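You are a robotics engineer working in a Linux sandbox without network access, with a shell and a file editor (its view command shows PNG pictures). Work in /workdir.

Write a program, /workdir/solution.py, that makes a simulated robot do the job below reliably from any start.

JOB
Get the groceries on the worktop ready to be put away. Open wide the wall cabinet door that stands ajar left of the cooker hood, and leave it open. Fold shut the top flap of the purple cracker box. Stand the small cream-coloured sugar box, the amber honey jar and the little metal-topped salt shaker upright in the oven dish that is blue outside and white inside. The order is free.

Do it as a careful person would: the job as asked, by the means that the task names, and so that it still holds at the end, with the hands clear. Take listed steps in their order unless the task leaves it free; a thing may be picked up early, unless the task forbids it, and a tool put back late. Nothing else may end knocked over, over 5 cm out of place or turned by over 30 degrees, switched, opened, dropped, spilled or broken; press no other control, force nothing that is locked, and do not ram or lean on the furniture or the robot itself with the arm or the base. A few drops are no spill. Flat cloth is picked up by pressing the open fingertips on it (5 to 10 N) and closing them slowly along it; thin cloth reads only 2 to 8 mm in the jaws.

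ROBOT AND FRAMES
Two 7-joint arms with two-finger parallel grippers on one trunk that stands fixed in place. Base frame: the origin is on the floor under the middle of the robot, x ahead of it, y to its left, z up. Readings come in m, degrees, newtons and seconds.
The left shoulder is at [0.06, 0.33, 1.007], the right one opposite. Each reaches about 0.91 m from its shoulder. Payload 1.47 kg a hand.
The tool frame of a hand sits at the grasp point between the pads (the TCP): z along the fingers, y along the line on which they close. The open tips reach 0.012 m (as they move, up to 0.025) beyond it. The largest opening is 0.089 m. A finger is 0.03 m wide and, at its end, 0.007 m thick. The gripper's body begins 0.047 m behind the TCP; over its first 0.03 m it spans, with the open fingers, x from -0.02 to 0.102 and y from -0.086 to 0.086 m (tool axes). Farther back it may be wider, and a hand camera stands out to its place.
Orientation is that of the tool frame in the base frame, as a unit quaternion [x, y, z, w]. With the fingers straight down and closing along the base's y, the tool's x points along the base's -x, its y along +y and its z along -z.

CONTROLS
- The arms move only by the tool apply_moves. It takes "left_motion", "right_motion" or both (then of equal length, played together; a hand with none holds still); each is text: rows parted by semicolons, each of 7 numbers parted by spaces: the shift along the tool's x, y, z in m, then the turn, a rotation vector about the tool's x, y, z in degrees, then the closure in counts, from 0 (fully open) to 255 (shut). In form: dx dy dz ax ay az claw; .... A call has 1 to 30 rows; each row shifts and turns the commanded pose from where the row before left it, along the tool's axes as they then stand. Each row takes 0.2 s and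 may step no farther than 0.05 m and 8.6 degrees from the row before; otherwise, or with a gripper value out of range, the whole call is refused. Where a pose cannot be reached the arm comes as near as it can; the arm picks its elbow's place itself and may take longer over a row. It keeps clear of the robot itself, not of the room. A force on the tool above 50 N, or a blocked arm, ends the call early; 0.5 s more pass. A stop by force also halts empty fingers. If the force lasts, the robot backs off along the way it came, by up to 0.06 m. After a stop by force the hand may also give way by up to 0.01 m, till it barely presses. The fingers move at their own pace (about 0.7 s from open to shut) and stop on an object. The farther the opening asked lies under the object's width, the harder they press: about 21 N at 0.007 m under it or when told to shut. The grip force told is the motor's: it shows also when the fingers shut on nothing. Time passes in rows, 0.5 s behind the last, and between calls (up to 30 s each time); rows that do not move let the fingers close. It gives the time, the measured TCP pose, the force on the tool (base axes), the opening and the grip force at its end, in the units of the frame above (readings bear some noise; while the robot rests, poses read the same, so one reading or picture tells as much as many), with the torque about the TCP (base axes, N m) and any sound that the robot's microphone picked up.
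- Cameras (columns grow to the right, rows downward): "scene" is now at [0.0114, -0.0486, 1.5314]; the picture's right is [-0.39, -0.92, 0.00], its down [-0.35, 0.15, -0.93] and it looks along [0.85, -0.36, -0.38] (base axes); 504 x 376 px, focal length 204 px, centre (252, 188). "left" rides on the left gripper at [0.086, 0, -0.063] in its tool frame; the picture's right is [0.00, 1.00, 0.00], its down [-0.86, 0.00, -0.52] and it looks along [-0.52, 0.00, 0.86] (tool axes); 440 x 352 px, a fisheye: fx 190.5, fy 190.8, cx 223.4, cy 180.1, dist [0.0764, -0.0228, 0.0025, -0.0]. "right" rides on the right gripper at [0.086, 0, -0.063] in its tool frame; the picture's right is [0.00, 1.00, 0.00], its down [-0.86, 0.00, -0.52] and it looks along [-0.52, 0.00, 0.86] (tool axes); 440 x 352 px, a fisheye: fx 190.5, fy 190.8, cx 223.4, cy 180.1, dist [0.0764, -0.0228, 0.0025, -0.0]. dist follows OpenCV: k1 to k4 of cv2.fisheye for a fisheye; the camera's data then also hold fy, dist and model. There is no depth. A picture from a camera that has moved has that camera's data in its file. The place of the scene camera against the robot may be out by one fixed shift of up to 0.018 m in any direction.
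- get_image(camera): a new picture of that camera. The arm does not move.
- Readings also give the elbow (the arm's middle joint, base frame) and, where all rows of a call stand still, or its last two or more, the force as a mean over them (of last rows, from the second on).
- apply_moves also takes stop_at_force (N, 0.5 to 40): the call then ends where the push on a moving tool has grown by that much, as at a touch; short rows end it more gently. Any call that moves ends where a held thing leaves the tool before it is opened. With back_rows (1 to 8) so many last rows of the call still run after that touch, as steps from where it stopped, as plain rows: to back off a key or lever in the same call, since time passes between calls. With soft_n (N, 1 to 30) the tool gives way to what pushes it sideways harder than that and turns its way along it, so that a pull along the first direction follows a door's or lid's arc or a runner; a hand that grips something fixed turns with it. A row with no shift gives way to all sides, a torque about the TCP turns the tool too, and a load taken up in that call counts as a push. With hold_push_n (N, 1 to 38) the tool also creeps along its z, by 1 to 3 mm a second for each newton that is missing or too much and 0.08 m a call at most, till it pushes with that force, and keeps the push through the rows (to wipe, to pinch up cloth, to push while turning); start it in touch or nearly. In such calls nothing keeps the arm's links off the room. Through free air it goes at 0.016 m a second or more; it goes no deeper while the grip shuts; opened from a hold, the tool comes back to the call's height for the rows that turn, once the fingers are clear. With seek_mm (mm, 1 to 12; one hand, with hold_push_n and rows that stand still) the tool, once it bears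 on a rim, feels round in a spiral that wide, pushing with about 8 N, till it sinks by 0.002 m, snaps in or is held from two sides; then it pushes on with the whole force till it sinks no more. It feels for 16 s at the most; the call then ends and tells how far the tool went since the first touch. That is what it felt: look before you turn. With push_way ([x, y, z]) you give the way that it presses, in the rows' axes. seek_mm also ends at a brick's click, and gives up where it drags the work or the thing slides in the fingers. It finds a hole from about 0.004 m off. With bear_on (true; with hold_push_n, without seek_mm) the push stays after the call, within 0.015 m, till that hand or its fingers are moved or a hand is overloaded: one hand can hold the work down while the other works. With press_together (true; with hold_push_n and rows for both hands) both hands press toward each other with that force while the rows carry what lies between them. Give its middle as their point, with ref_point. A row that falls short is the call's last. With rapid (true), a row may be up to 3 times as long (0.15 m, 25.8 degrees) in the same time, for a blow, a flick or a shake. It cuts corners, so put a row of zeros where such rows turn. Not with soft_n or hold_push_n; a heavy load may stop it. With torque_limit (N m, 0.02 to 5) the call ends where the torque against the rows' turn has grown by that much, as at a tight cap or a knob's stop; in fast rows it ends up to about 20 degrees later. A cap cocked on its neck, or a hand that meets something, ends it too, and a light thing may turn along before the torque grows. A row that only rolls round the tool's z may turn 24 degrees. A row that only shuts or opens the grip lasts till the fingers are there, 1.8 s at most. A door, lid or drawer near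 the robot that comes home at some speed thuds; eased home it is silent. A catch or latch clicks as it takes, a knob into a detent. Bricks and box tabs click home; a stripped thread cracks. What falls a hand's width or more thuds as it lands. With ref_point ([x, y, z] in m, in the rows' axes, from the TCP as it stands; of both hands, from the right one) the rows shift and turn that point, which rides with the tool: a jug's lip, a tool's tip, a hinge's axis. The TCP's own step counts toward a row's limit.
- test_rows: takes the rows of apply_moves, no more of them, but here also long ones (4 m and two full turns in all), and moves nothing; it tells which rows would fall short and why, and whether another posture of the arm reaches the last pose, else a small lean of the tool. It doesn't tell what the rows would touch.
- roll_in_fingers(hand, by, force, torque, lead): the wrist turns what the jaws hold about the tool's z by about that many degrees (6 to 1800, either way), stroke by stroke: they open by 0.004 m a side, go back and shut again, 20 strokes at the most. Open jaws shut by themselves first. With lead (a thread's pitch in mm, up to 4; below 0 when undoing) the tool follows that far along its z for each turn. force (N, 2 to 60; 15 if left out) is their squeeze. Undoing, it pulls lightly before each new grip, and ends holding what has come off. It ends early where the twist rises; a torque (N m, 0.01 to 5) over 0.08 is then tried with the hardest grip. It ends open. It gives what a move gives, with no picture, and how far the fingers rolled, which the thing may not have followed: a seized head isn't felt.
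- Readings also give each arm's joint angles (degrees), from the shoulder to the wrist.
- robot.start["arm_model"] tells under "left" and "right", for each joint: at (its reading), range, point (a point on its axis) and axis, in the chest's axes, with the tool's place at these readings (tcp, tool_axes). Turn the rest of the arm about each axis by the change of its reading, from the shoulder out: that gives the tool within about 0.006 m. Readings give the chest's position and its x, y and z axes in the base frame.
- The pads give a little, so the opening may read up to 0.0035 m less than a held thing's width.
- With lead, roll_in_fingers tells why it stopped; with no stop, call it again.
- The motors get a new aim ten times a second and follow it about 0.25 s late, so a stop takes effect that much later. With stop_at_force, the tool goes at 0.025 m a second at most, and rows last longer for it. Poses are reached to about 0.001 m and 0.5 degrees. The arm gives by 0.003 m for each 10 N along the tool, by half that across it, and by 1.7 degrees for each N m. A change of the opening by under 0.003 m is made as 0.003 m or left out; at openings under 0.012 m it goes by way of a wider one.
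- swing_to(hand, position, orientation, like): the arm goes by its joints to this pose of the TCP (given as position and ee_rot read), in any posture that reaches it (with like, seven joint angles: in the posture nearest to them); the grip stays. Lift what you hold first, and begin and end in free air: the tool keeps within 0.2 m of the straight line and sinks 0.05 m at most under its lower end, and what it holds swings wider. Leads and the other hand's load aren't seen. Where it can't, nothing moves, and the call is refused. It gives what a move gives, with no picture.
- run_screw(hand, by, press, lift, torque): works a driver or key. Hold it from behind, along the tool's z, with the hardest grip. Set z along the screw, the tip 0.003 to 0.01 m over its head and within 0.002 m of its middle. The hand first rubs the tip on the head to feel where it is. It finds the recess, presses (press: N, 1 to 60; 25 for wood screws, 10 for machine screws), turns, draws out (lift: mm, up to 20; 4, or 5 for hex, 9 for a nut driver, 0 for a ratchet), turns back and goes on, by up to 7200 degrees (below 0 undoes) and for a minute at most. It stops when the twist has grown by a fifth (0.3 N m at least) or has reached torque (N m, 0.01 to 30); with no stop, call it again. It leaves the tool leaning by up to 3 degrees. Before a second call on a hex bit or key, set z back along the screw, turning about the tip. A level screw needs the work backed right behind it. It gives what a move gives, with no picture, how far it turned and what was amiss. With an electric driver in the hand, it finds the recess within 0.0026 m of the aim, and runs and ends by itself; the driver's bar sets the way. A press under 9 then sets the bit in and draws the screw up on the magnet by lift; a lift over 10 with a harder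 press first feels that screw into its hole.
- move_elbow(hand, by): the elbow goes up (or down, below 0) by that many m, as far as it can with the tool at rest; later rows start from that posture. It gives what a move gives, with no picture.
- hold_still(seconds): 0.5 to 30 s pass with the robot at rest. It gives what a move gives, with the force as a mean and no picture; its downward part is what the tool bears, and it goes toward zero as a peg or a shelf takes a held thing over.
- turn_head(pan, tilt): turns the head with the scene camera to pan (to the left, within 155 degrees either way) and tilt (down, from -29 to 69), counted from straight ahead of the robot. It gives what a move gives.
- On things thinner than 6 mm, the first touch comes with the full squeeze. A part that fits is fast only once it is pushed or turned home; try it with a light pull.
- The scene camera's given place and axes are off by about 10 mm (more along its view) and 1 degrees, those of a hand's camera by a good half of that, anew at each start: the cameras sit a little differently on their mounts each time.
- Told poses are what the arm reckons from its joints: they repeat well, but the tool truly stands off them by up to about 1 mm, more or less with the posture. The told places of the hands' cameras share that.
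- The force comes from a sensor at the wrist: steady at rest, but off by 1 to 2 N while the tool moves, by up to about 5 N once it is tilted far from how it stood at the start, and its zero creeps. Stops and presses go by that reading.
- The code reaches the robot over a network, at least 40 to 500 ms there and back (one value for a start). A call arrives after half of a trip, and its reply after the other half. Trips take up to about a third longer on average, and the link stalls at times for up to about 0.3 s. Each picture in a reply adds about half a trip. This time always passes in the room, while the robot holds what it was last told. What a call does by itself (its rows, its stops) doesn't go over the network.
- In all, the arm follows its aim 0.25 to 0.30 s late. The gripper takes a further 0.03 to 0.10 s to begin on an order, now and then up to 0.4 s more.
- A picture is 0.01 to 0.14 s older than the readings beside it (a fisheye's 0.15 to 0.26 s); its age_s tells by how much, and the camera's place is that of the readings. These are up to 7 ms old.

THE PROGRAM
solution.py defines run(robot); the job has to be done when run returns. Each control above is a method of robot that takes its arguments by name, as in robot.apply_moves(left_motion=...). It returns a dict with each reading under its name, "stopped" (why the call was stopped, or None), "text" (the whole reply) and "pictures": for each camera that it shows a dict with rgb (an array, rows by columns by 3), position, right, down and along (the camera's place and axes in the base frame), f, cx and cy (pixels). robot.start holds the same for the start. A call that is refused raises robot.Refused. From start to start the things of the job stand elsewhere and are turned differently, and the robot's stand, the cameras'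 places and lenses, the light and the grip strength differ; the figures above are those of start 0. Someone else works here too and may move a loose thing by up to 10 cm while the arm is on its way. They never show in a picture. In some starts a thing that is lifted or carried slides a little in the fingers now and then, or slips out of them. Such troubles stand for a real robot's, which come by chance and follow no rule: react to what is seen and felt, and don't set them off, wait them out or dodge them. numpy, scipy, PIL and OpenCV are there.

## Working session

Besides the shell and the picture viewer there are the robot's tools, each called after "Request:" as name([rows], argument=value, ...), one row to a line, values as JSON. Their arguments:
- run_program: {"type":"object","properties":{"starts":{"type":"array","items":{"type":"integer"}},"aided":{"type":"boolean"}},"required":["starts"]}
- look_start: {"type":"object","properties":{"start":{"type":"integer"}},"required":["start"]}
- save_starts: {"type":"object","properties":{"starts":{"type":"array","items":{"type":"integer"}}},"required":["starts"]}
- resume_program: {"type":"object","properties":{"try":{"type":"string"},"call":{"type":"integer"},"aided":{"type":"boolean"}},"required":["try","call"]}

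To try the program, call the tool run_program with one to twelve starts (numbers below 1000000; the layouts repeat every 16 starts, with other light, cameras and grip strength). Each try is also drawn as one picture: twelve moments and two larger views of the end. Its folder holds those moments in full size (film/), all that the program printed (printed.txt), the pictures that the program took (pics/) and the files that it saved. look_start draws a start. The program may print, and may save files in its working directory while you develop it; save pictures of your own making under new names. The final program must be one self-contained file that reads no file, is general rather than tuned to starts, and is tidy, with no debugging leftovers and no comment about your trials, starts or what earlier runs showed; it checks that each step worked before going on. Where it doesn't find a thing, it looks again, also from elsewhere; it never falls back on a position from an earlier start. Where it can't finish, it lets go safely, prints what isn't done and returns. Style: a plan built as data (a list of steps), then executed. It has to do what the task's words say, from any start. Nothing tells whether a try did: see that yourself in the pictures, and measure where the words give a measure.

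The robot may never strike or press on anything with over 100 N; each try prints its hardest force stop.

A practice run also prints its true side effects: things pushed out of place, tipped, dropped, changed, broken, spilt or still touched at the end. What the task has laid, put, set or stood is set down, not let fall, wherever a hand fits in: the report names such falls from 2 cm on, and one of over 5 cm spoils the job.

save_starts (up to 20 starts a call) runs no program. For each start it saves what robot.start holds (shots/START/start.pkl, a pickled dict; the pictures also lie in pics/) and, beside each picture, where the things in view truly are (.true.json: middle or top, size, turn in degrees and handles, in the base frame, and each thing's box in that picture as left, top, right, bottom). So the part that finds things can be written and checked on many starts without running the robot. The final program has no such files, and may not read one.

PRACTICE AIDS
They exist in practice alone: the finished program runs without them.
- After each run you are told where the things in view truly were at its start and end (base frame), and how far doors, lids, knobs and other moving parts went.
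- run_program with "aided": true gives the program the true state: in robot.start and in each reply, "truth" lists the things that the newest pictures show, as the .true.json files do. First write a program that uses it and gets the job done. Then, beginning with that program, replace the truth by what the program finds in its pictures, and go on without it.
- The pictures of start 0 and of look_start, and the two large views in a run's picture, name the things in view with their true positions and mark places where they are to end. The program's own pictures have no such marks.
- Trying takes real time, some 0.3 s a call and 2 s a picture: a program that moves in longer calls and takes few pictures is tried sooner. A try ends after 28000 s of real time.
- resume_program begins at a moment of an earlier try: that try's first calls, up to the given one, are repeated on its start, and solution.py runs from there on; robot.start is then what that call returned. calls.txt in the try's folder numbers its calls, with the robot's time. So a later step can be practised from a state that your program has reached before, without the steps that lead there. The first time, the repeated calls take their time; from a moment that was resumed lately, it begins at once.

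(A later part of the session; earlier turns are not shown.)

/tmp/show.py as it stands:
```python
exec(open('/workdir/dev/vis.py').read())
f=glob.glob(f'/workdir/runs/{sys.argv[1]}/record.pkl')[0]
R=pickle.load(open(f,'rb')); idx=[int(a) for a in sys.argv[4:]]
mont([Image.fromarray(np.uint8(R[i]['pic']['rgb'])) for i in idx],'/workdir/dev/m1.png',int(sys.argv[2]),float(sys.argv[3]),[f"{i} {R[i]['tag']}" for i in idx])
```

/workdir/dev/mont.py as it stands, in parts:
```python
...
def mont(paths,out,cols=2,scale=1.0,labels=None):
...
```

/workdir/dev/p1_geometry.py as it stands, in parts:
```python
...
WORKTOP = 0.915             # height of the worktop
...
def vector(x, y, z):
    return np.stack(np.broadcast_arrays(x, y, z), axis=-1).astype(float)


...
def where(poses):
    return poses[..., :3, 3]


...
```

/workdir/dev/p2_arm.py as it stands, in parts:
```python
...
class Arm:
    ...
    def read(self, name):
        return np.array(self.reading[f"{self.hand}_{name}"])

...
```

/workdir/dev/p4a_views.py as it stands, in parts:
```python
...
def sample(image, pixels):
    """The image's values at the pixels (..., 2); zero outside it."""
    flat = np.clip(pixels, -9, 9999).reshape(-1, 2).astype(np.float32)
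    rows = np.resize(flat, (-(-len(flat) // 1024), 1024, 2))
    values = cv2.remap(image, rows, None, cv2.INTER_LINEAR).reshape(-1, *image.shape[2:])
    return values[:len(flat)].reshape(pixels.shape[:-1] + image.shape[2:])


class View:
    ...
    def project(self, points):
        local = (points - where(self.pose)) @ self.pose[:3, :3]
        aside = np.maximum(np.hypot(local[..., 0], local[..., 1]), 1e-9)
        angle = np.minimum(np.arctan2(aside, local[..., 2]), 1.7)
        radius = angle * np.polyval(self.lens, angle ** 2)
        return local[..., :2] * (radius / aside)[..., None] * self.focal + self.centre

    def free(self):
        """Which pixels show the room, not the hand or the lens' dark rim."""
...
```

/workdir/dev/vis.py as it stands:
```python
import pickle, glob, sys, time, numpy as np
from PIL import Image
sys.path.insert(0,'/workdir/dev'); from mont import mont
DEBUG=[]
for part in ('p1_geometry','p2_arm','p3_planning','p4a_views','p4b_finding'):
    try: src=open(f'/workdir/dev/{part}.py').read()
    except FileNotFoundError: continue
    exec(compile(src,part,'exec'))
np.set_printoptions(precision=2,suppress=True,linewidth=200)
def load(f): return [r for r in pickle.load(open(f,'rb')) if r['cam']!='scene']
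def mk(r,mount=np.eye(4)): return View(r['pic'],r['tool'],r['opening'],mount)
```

View /workdir/dev/m1.png

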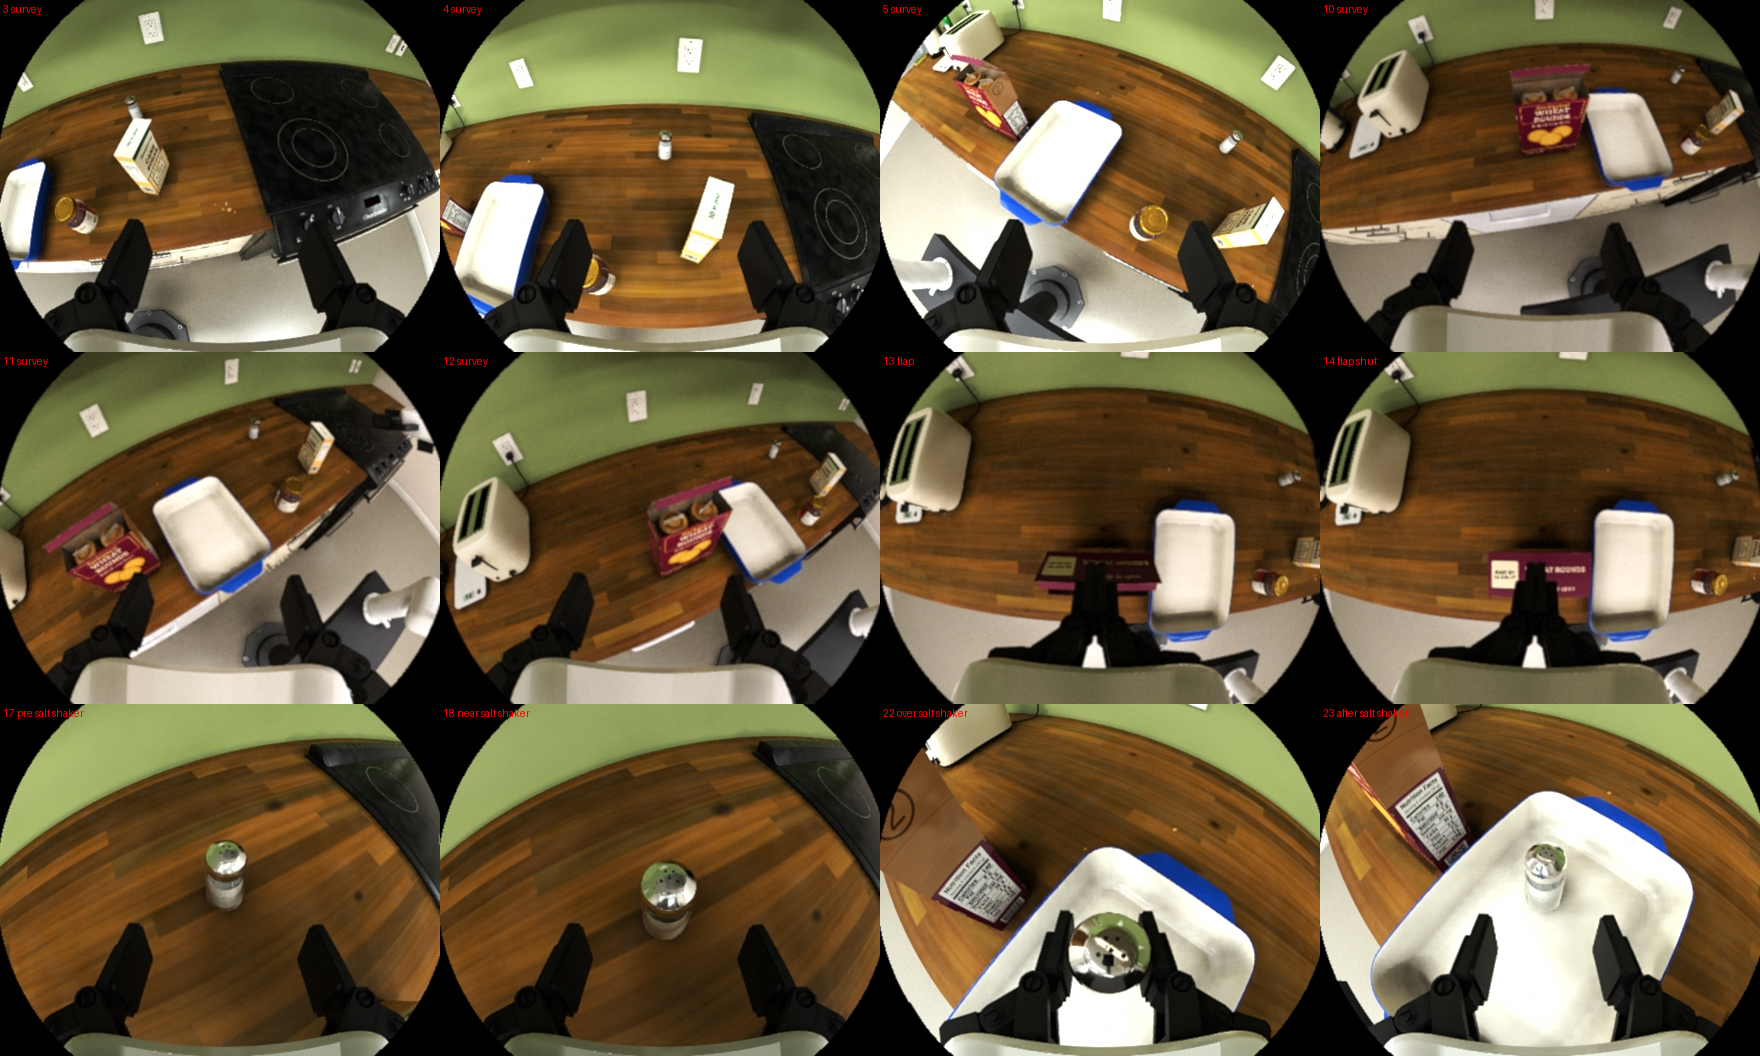

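```bash
cd /workdir/dev; python3 /tmp/show.py 009_start7 4 1 6 7 8 41 42 43 44 46 25 26 33 34; cat /workdir/runs/009_start{4,5,11}/log.txt | grep -e PLAN -e SETB -e 'truth moved' | cut -c1-150 | head -70
```

```text
PLAN 2.4s honey jar cost 0.026 tilt 20 heading -51 -> 27 at [0.064 0.   ]
   truth moved honey jar [ 0.478  -0.273   0.9645] -> [0.478, -0.274, 0.982] 24.0 tilt 0
SETBACK the right arm was stopped: stopped in row 8 (right hand): the held thing left the tool; the commanded pose is now the measured one 929]
   truth moved honey jar [ 0.478  -0.274   0.9835] -> [0.492, -0.271, 0.968] 60.0 tilt 15
   truth moved honey jar [ 0.492  -0.271   0.9605] -> [0.52, -0.265, 0.963] 142.0 tilt 0
PLAN 2.7s honey jar cost 0.027 tilt 20 heading -53 -> 27 at [0.064 0.   ]
   truth moved honey jar [ 0.519  -0.266   0.9645] -> [0.52, -0.266, 0.982] 142.0 tilt 0
SETBACK the right arm was stopped: stopped in row 9 (right hand): the held thing left the tool; the commanded pose is now the measured one 0.024, -0.3
   truth moved honey jar [ 0.52   -0.266   0.9825] -> [0.516, -0.261, 0.965] 175.0 tilt 0
PLAN 3.4s honey jar cost 0.032 tilt 20 heading -50 -> 27 at [0.064 0.   ]
   truth moved honey jar [ 0.516  -0.262   0.9645] -> [0.515, -0.262, 0.983] 175.0 tilt 1
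   truth moved honey jar [ 0.515  -0.262   0.9835] -> [0.581, -0.065, 1.043] -108.0 tilt 0
   truth moved honey jar [ 0.581  -0.065   1.0445] -> [0.58, -0.064, 0.969] -108.0 tilt 0
PLAN 1.8s salt shaker cost 0.046 tilt 20 heading -17 -> 36 at [-0.064  0.03 ]
   truth moved salt shaker [ 0.743 -0.356  0.959] -> [0.744, -0.356, 0.98] -47.0 tilt 0
SETBACK the right arm was stopped: stopped in row 8 (right hand): the held thing left the tool; the commanded pose is now the measured one .341, 1.293
   truth moved salt shaker [ 0.744 -0.356  0.98 ] -> [0.685, -0.353, 0.959] -51.0 tilt 0
PLAN 1.5s salt shaker cost 0.048 tilt 20 heading -6 -> 36 at [-0.064  0.03 ]
   truth moved salt shaker [ 0.685 -0.351  0.959] -> [0.685, -0.352, 0.978] -51.0 tilt 0
   truth moved salt shaker [ 0.685 -0.352  0.978] -> [0.45, -0.046, 1.039] -8.0 tilt 0
   truth moved salt shaker [ 0.45  -0.046  1.039] -> [0.452, -0.046, 0.965] -9.0 tilt 0
PLAN 3.4s honey jar cost 0.020 tilt 35 heading 5 -> 22 at [0.064 0.   ]
   truth moved honey jar [ 0.503  -0.305   0.9645] -> [0.502, -0.304, 0.982] 80.0 tilt 0
   truth moved honey jar [ 0.502  -0.304   0.9825] -> [0.623, -0.099, 1.043] 97.0 tilt 0
   truth moved honey jar [ 0.623  -0.099   1.0445] -> [0.624, -0.1, 0.969] 97.0 tilt 0
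PLAN 1.9s salt shaker cost 0.046 tilt 20 heading -21 -> 31 at [-0.064  0.03 ]
   truth moved salt shaker [ 0.727 -0.339  0.959] -> [0.726, -0.339, 0.977] 114.0 tilt 0
SETBACK the right arm was stopped: stopped in row 9 (right hand): the held thing left the tool; the commanded pose is now the measured one , -0.3281, 
   truth moved salt shaker [ 0.726 -0.339  0.976] -> [0.651, -0.338, 0.959] 114.0 tilt 0
PLAN 2.6s salt shaker cost 0.046 tilt 20 heading 9 -> 31 at [-0.064  0.03 ]
   truth moved salt shaker [ 0.651 -0.338  0.959] -> [0.651, -0.337, 0.979] 114.0 tilt 1
SETBACK the right arm was stopped: stopped in row 8 (right hand): the held thing left the tool; the commanded pose is now the measured one 326, 1.2982
   truth moved salt shaker [ 0.651 -0.337  0.978] -> [0.589, -0.364, 0.934] 113.0 tilt 93
   truth moved salt shaker [ 0.589 -0.364  0.952] -> [0.589, -0.364, 0.934] 113.0 tilt 93
   truth moved salt shaker [ 0.589 -0.364  0.952] -> [0.589, -0.364, 0.934] 113.0 tilt 93
   truth moved salt shaker [ 0.589 -0.364  0.952] -> [0.589, -0.364, 0.934] 113.0 tilt 93
   truth moved salt shaker [ 0.589 -0.364  0.952] -> [0.589, -0.364, 0.934] 113.0 tilt 93
   truth moved salt shaker [ 0.589 -0.364  0.952] -> [0.589, -0.364, 0.934] 113.0 tilt 93
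   truth moved salt shaker [ 0.589 -0.364  0.952] -> [0.589, -0.364, 0.934] 113.0 tilt 93
   truth moved salt shaker [ 0.589 -0.364  0.952] -> [0.589, -0.364, 0.934] 113.0 tilt 93
   truth moved salt shaker [ 0.589 -0.364  0.952] -> [0.589, -0.364, 0.934] 113.0 tilt 93
   truth moved salt shaker [ 0.589 -0.364  0.952] -> [0.589, -0.364, 0.934] 113.0 tilt 93
PLAN 2.7s honey jar cost 0.099 tilt 55 heading -9 -> 27 at [-0.016  0.015]
   truth moved honey jar [ 0.463  -0.224   0.9645] -> [0.463, -0.224, 0.983] 51.0 tilt 0
   truth moved honey jar [ 0.463  -0.224   0.9845] -> [0.826, 0.064, 1.044] 87.0 tilt 1
   truth moved honey jar [0.826  0.064  1.0455] -> [0.827, 0.064, 0.969] 87.0 tilt 0
PLAN 2.9s salt shaker cost 0.107 tilt 35 heading -71 -> 27 at [0.08  0.015]
   truth moved salt shaker [ 0.765 -0.34   0.96 ] -> [0.765, -0.34, 0.98] 64.0 tilt 1
SETBACK the right arm was stopped: stopped in row 15 (right hand): the held thing left the tool; the commanded pose is now the measured one [0.223, -0
   truth moved salt shaker [ 0.765 -0.34   0.98 ] -> [0.757, -0.216, 0.959] 97.0 tilt 0
PLAN 1.4s salt shaker cost 0.087 tilt 35 heading 7 -> 27 at [0.08  0.015]
   truth moved salt shaker [ 0.758 -0.218  0.959] -> [0.758, -0.216, 0.978] 97.0 tilt 1
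   truth moved salt shaker [ 0.758 -0.216  0.977] -> [0.747, 0.015, 1.038] 116.0 tilt 0
   truth moved salt shaker [0.747 0.015 1.038] -> [0.745, 0.014, 0.965] 117.0 tilt 0
PLAN 1.2s sugar box cost 0.138 tilt 40 heading -56 -> 31 at [ 0.064 -0.045]
   truth moved sugar box [ 0.688  -0.438   1.0005] -> [0.689, -0.438, 1.021] 124.0 tilt 0
   truth moved sugar box [ 0.689  -0.438   1.0205] -> [0.728, 0.074, 1.077] -149.0 tilt 1
   truth moved sugar box [0.728  0.074  1.0765] -> [0.726, 0.074, 1.006] -149.0 tilt 0
```

View /workdir/dev/m1.png

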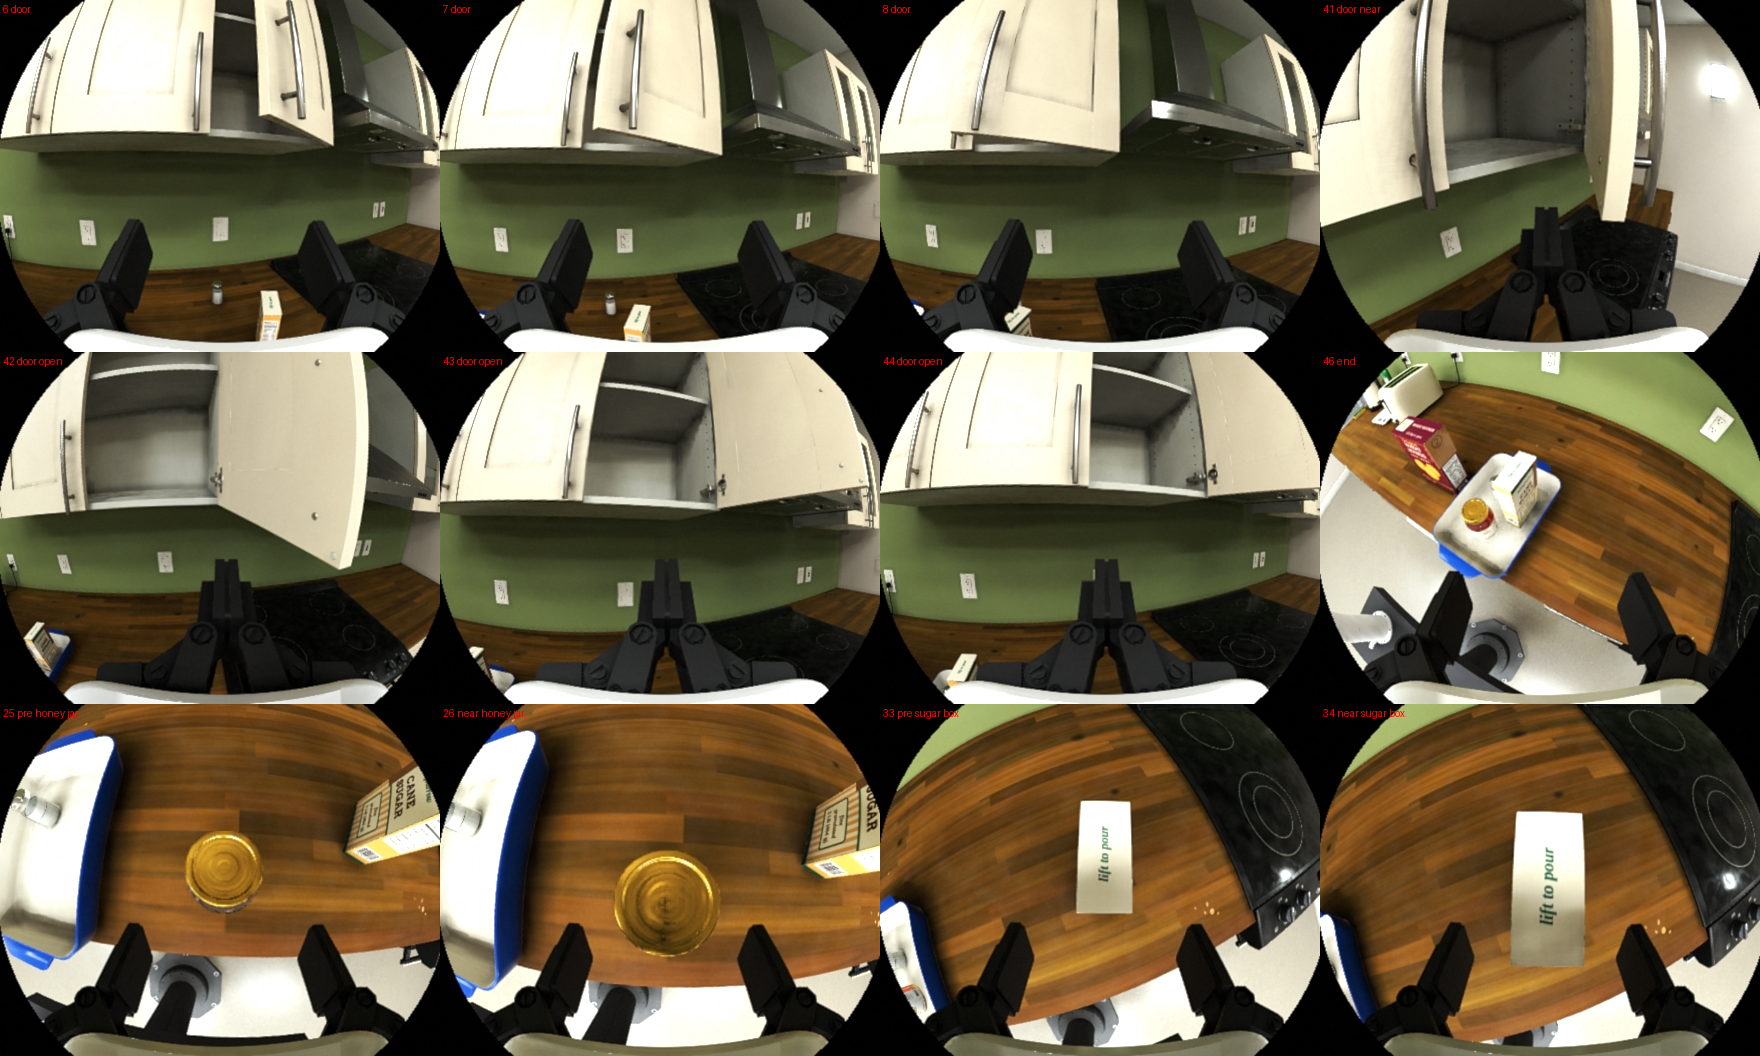

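```bash
cd /workdir/dev; export OMP_NUM_THREADS=1 OPENBLAS_NUM_THREADS=1; cat > /tmp/e.py <<'E'
exec(open('/workdir/dev/vis.py').read())
M=pickle.load(open('/workdir/dev/mounts.pkl','rb'))
xs,ys=np.arange(-.4,.45,.001),np.arange(-.2,.6,.001)
acc=[];n=0
for f in sorted(glob.glob('/workdir/runs/00[89]*/record.pkl')):
    R=load(f); piv=np.array([t for r in R for t in r['truth'] if 'right door' in t['name'] and 'middle' in t['name']][0]['pivot'])
    S=[];W=[]
    for r in R:
        if r['cam']=='right' and r['tag'] in('survey','home'):
            v=mk(r,M[f,'right']); px=v.project(vector(piv[0]+xs[:,None],piv[1]+ys[None],WORKTOP)); w=sample(np.float32(v.free()),px)==1
            S.append(np.where(w[...,None],sample(v.rgb,px),np.nan))
    im=np.nanmedian(S[:4],0); acc.append(im)
    L=np.log(im+8); wood=(L[...,0]-L[...,1]>.22)&(L[...,1]-L[...,2]>.25)
    px=wood[:,250:600].mean(1); py=wood[200:680].mean(0)
    print(f[-22:-11],piv[:2],'front %.3f wall %.3f hob %.3f'%(xs[np.argmax(px>.5)],xs[len(px)-1-np.argmax(px[::-1]>.5)],ys[np.argmax(py>.5)]))
mont([Image.fromarray(np.uint8(np.nan_to_num(a))[::-1,::-1]) for a in acc[:4]],'/workdir/dev/m1.png',4,.5)
E
python3 /tmp/e.py 2>&1 | grep -v -i warn
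```

```text
  im=np.nanmedian(S[:4],0); acc.append(im)
/008_start0 [ 0.66 -0.76] front -0.280 wall 0.416 hob 0.002
/008_start1 [ 0.66 -0.81] front -0.279 wall 0.417 hob 0.000
/008_start2 [ 0.61 -0.71] front -0.281 wall 0.417 hob 0.001
/008_start3 [ 0.61 -0.76] front -0.280 wall 0.423 hob 0.000
009_start11 [ 0.66 -0.66] front -0.280 wall 0.417 hob 0.004
009_start14 [ 0.56 -0.86] front -0.226 wall 0.418 hob 0.002
/009_start4 [ 0.66 -0.76] front -0.279 wall 0.417 hob 0.000
/009_start5 [ 0.61 -0.81] front -0.230 wall 0.422 hob -0.003
/009_start7 [ 0.76 -0.66] front -0.281 wall 0.414 hob 0.005
/009_start9 [ 0.66 -0.76] front -0.280 wall 0.418 hob 0.002
```

View /workdir/dev/m1.png

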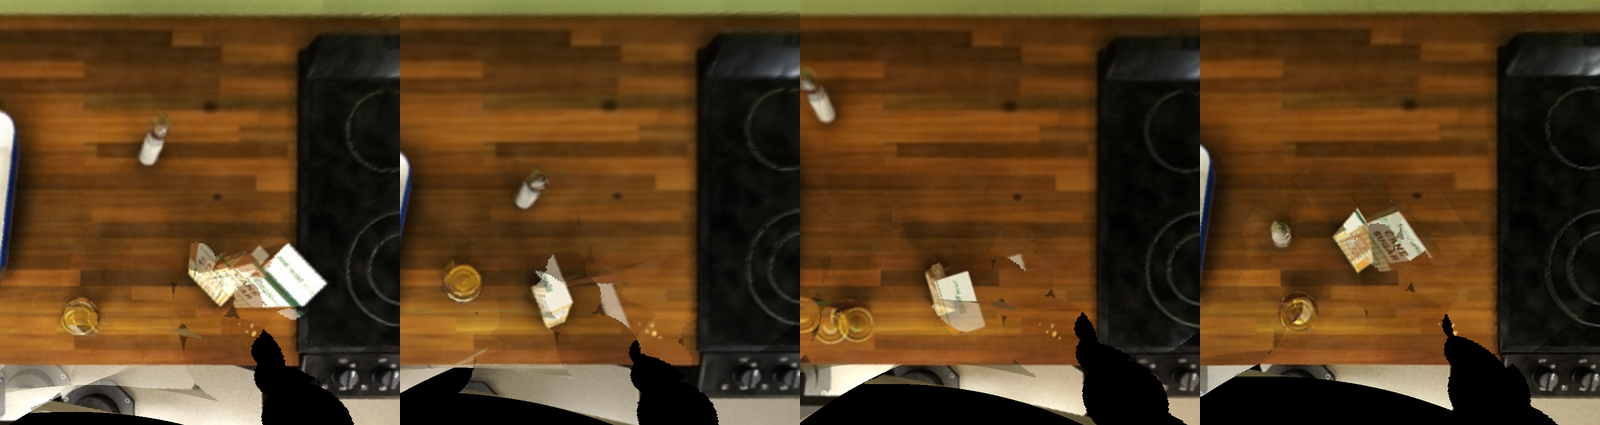

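```bash
cd /workdir/dev; export OMP_NUM_THREADS=1 OPENBLAS_NUM_THREADS=1; cat > /tmp/g.py <<'E'
import pickle,numpy as np
np.set_printoptions(precision=2,suppress=True,linewidth=200)
D=pickle.load(open('/tmp/D.pkl','rb')); A=np.array([[1,-1,0],[0,1,-1],[1/3,1/3,1/3]]).T
F={k:(d[np.random.permutation(len(d))[:3000],:3]@A) for k,d in D.items()}
C={"dark wood":((.42,.72,3.7),(.1,.15,.25)),"wood": ((0.5, 0.98, 4.15), (0.10, 0.15, 0.25)),"white": ((0.05, 0.13, 5.3), (0.05, 0.1, 0.25)),"grey": ((0.08, 0.2, 4.6), (0.08, 0.14, 0.4)),
"black": ((0.0, 0.05, 3.2), (0.1, 0.15, 0.5)),"blue": ((-0.75, -0.8, 4.0), (0.3, 0.2, 0.4)),"green": ((-0.1, 0.55, 4.6), (0.08, 0.15, 0.5)),"gold": ((0.33, 1.3, 4.4), (0.08, 0.3, 0.4)),
"honey": ((0.65, 0.25, 3.9), (0.2, 0.18, 0.38)),"purple": ((1.05, -0.3, 4.0), (0.3, 0.15, 0.35)),"card": ((0.39, 0.6, 4.7), (0.08, 0.15, 0.35)),"any": ((0.2, 0.4, 4.4), (0.5, 0.6, 0.8))}
mu=np.array([c[0] for c in C.values()],float); sd=np.array([c[1] for c in C.values()],float); W={k:np.ones(len(C))/len(C) for k in F}
for it in range(12):
    Rs=[];Xs=[]
    for k,x in F.items():
        p=np.exp(-.5*(((x[:,None]-mu)/sd)**2).sum(-1))/sd.prod(1)*W[k]; r=p/p.sum(1,keepdims=True); W[k]=r.mean(0); Rs.append(r); Xs.append(x)
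    r=np.vstack(Rs); x=np.vstack(Xs)
    if it>3:
      for j,n in enumerate(C):
        if n in('any','black','green'): continue
        mu[j]=r[:,j]@x/r[:,j].sum(); sd[j]=np.maximum(np.sqrt(r[:,j]@(x-mu[j])**2/r[:,j].sum()),[.05,.08,.2])
for j,n in enumerate(C): print(n,mu[j],sd[j])
for k in F: print(k,{n:round(w,2) for n,w in zip(C,W[k].tolist()) if w>.02})
print(np.corrcoef(F['wood'].T)); print(np.corrcoef(F['lid'].T))
E
python3 /tmp/g.py
```

```text
dark wood [0.35 0.46 3.2 ] [0.08 0.23 0.31]
wood [0.48 0.91 4.05] [0.06 0.12 0.29]
white [0.04 0.11 5.37] [0.05 0.08 0.2 ]
grey [0.13 0.33 4.75] [0.06 0.11 0.36]
black [0.   0.05 3.2 ] [0.1  0.15 0.5 ]
blue [-0.69 -0.79  3.96] [0.21 0.12 0.41]
green [-0.1   0.55  4.6 ] [0.08 0.15 0.5 ]
gold [0.37 1.23 4.33] [0.06 0.18 0.31]
honey [0.64 0.31 4.1 ] [0.2  0.18 0.42]
purple [ 1.36 -0.23  3.79] [0.24 0.29 0.3 ]
card [0.32 0.69 4.58] [0.14 0.12 0.35]
any [0.2 0.4 4.4] [0.5 0.6 0.8]
dish floor {'white': 0.75, 'grey': 0.13, 'blue': 0.07, 'any': 0.05}
dish handle {'blue': 0.98, 'any': 0.02}
dish side {'dark wood': 0.27, 'black': 0.23, 'blue': 0.44, 'any': 0.06}
lid {'grey': 0.03, 'gold': 0.85, 'card': 0.11}
honey {'honey': 1.0}
label {'white': 0.47, 'grey': 0.53}
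cap {'wood': 0.02, 'white': 0.16, 'grey': 0.55, 'green': 0.08, 'card': 0.18}
salt {'white': 0.84, 'grey': 0.15}
sugar top {'white': 0.99}
sugar upper {'white': 0.55, 'grey': 0.32, 'card': 0.12}
sugar lower {'white': 0.23, 'grey': 0.63, 'card': 0.14}
sugar +x {'wood': 0.16, 'white': 0.04, 'grey': 0.17, 'card': 0.62}
sugar -x {'white': 0.62, 'grey': 0.11, 'green': 0.09, 'card': 0.18}
crackers {'gold': 0.08, 'honey': 0.28, 'purple': 0.43, 'card': 0.02, 'any': 0.17}
wood {'dark wood': 0.05, 'wood': 0.92}
[[1.   0.8  0.07]
 [0.8  1.   0.1 ]
 [0.07 0.1  1.  ]]
[[ 1.    0.68 -0.71]
 [ 0.68  1.   -0.59]
 [-0.71 -0.59  1.  ]]
```

```bash
cd /workdir/dev; export OMP_NUM_THREADS=1 OPENBLAS_NUM_THREADS=1; sed -i 's/A=np.array(\[\[1,-1,0\],\[0,1,-1\]/A=np.array([[1,-1.45,.45],[0,1,-1]/; s/; W={k:np.ones/; mu[:,0]-=.45*mu[:,1]; W={k:np.ones/; s/\[.05,.08,.2\]/[.03,.08,.2]/; s/range(12)/range(9)/' /tmp/g.py; python3 /tmp/g.py
```

```text
dark wood [0.13 0.53 3.24] [0.07 0.21 0.31]
wood [0.06 0.91 4.06] [0.05 0.11 0.28]
white [-0.01  0.11  5.36] [0.03 0.08 0.2 ]
grey [-0.03  0.34  4.69] [0.08 0.13 0.36]
black [-0.02  0.05  3.2 ] [0.1  0.15 0.5 ]
blue [-0.34 -0.78  3.97] [0.17 0.12 0.41]
green [-0.35  0.55  4.6 ] [0.08 0.15 0.5 ]
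gold [-0.18  1.19  4.38] [0.08 0.19 0.35]
honey [0.5  0.3  4.11] [0.19 0.17 0.44]
purple [ 1.45 -0.24  3.82] [0.34 0.27 0.31]
card [0.07 0.64 4.68] [0.12 0.14 0.32]
any [0.02 0.4  4.4 ] [0.5 0.6 0.8]
dish floor {'white': 0.79, 'grey': 0.1, 'blue': 0.08, 'any': 0.03}
dish handle {'blue': 0.98}
dish side {'dark wood': 0.23, 'black': 0.22, 'blue': 0.43, 'any': 0.12}
lid {'grey': 0.03, 'gold': 0.89, 'card': 0.06}
honey {'honey': 0.99}
label {'white': 0.56, 'grey': 0.44}
cap {'wood': 0.06, 'white': 0.18, 'grey': 0.55, 'green': 0.16, 'card': 0.03}
salt {'white': 0.88, 'grey': 0.11}
sugar top {'white': 0.96, 'grey': 0.03}
sugar upper {'white': 0.56, 'grey': 0.31, 'card': 0.12}
sugar lower {'white': 0.33, 'grey': 0.53, 'card': 0.13}
sugar +x {'wood': 0.09, 'white': 0.1, 'card': 0.79}
sugar -x {'white': 0.64, 'green': 0.14, 'card': 0.21}
crackers {'wood': 0.02, 'gold': 0.12, 'honey': 0.29, 'purple': 0.44, 'card': 0.03, 'any': 0.1}
wood {'dark wood': 0.06, 'wood': 0.91}
[[ 1.   -0.08 -0.02]
 [-0.08  1.    0.11]
 [-0.02  0.11  1.  ]]
[[ 1.   -0.75  0.15]
 [-0.75  1.   -0.59]
 [ 0.15 -0.59  1.  ]]
```

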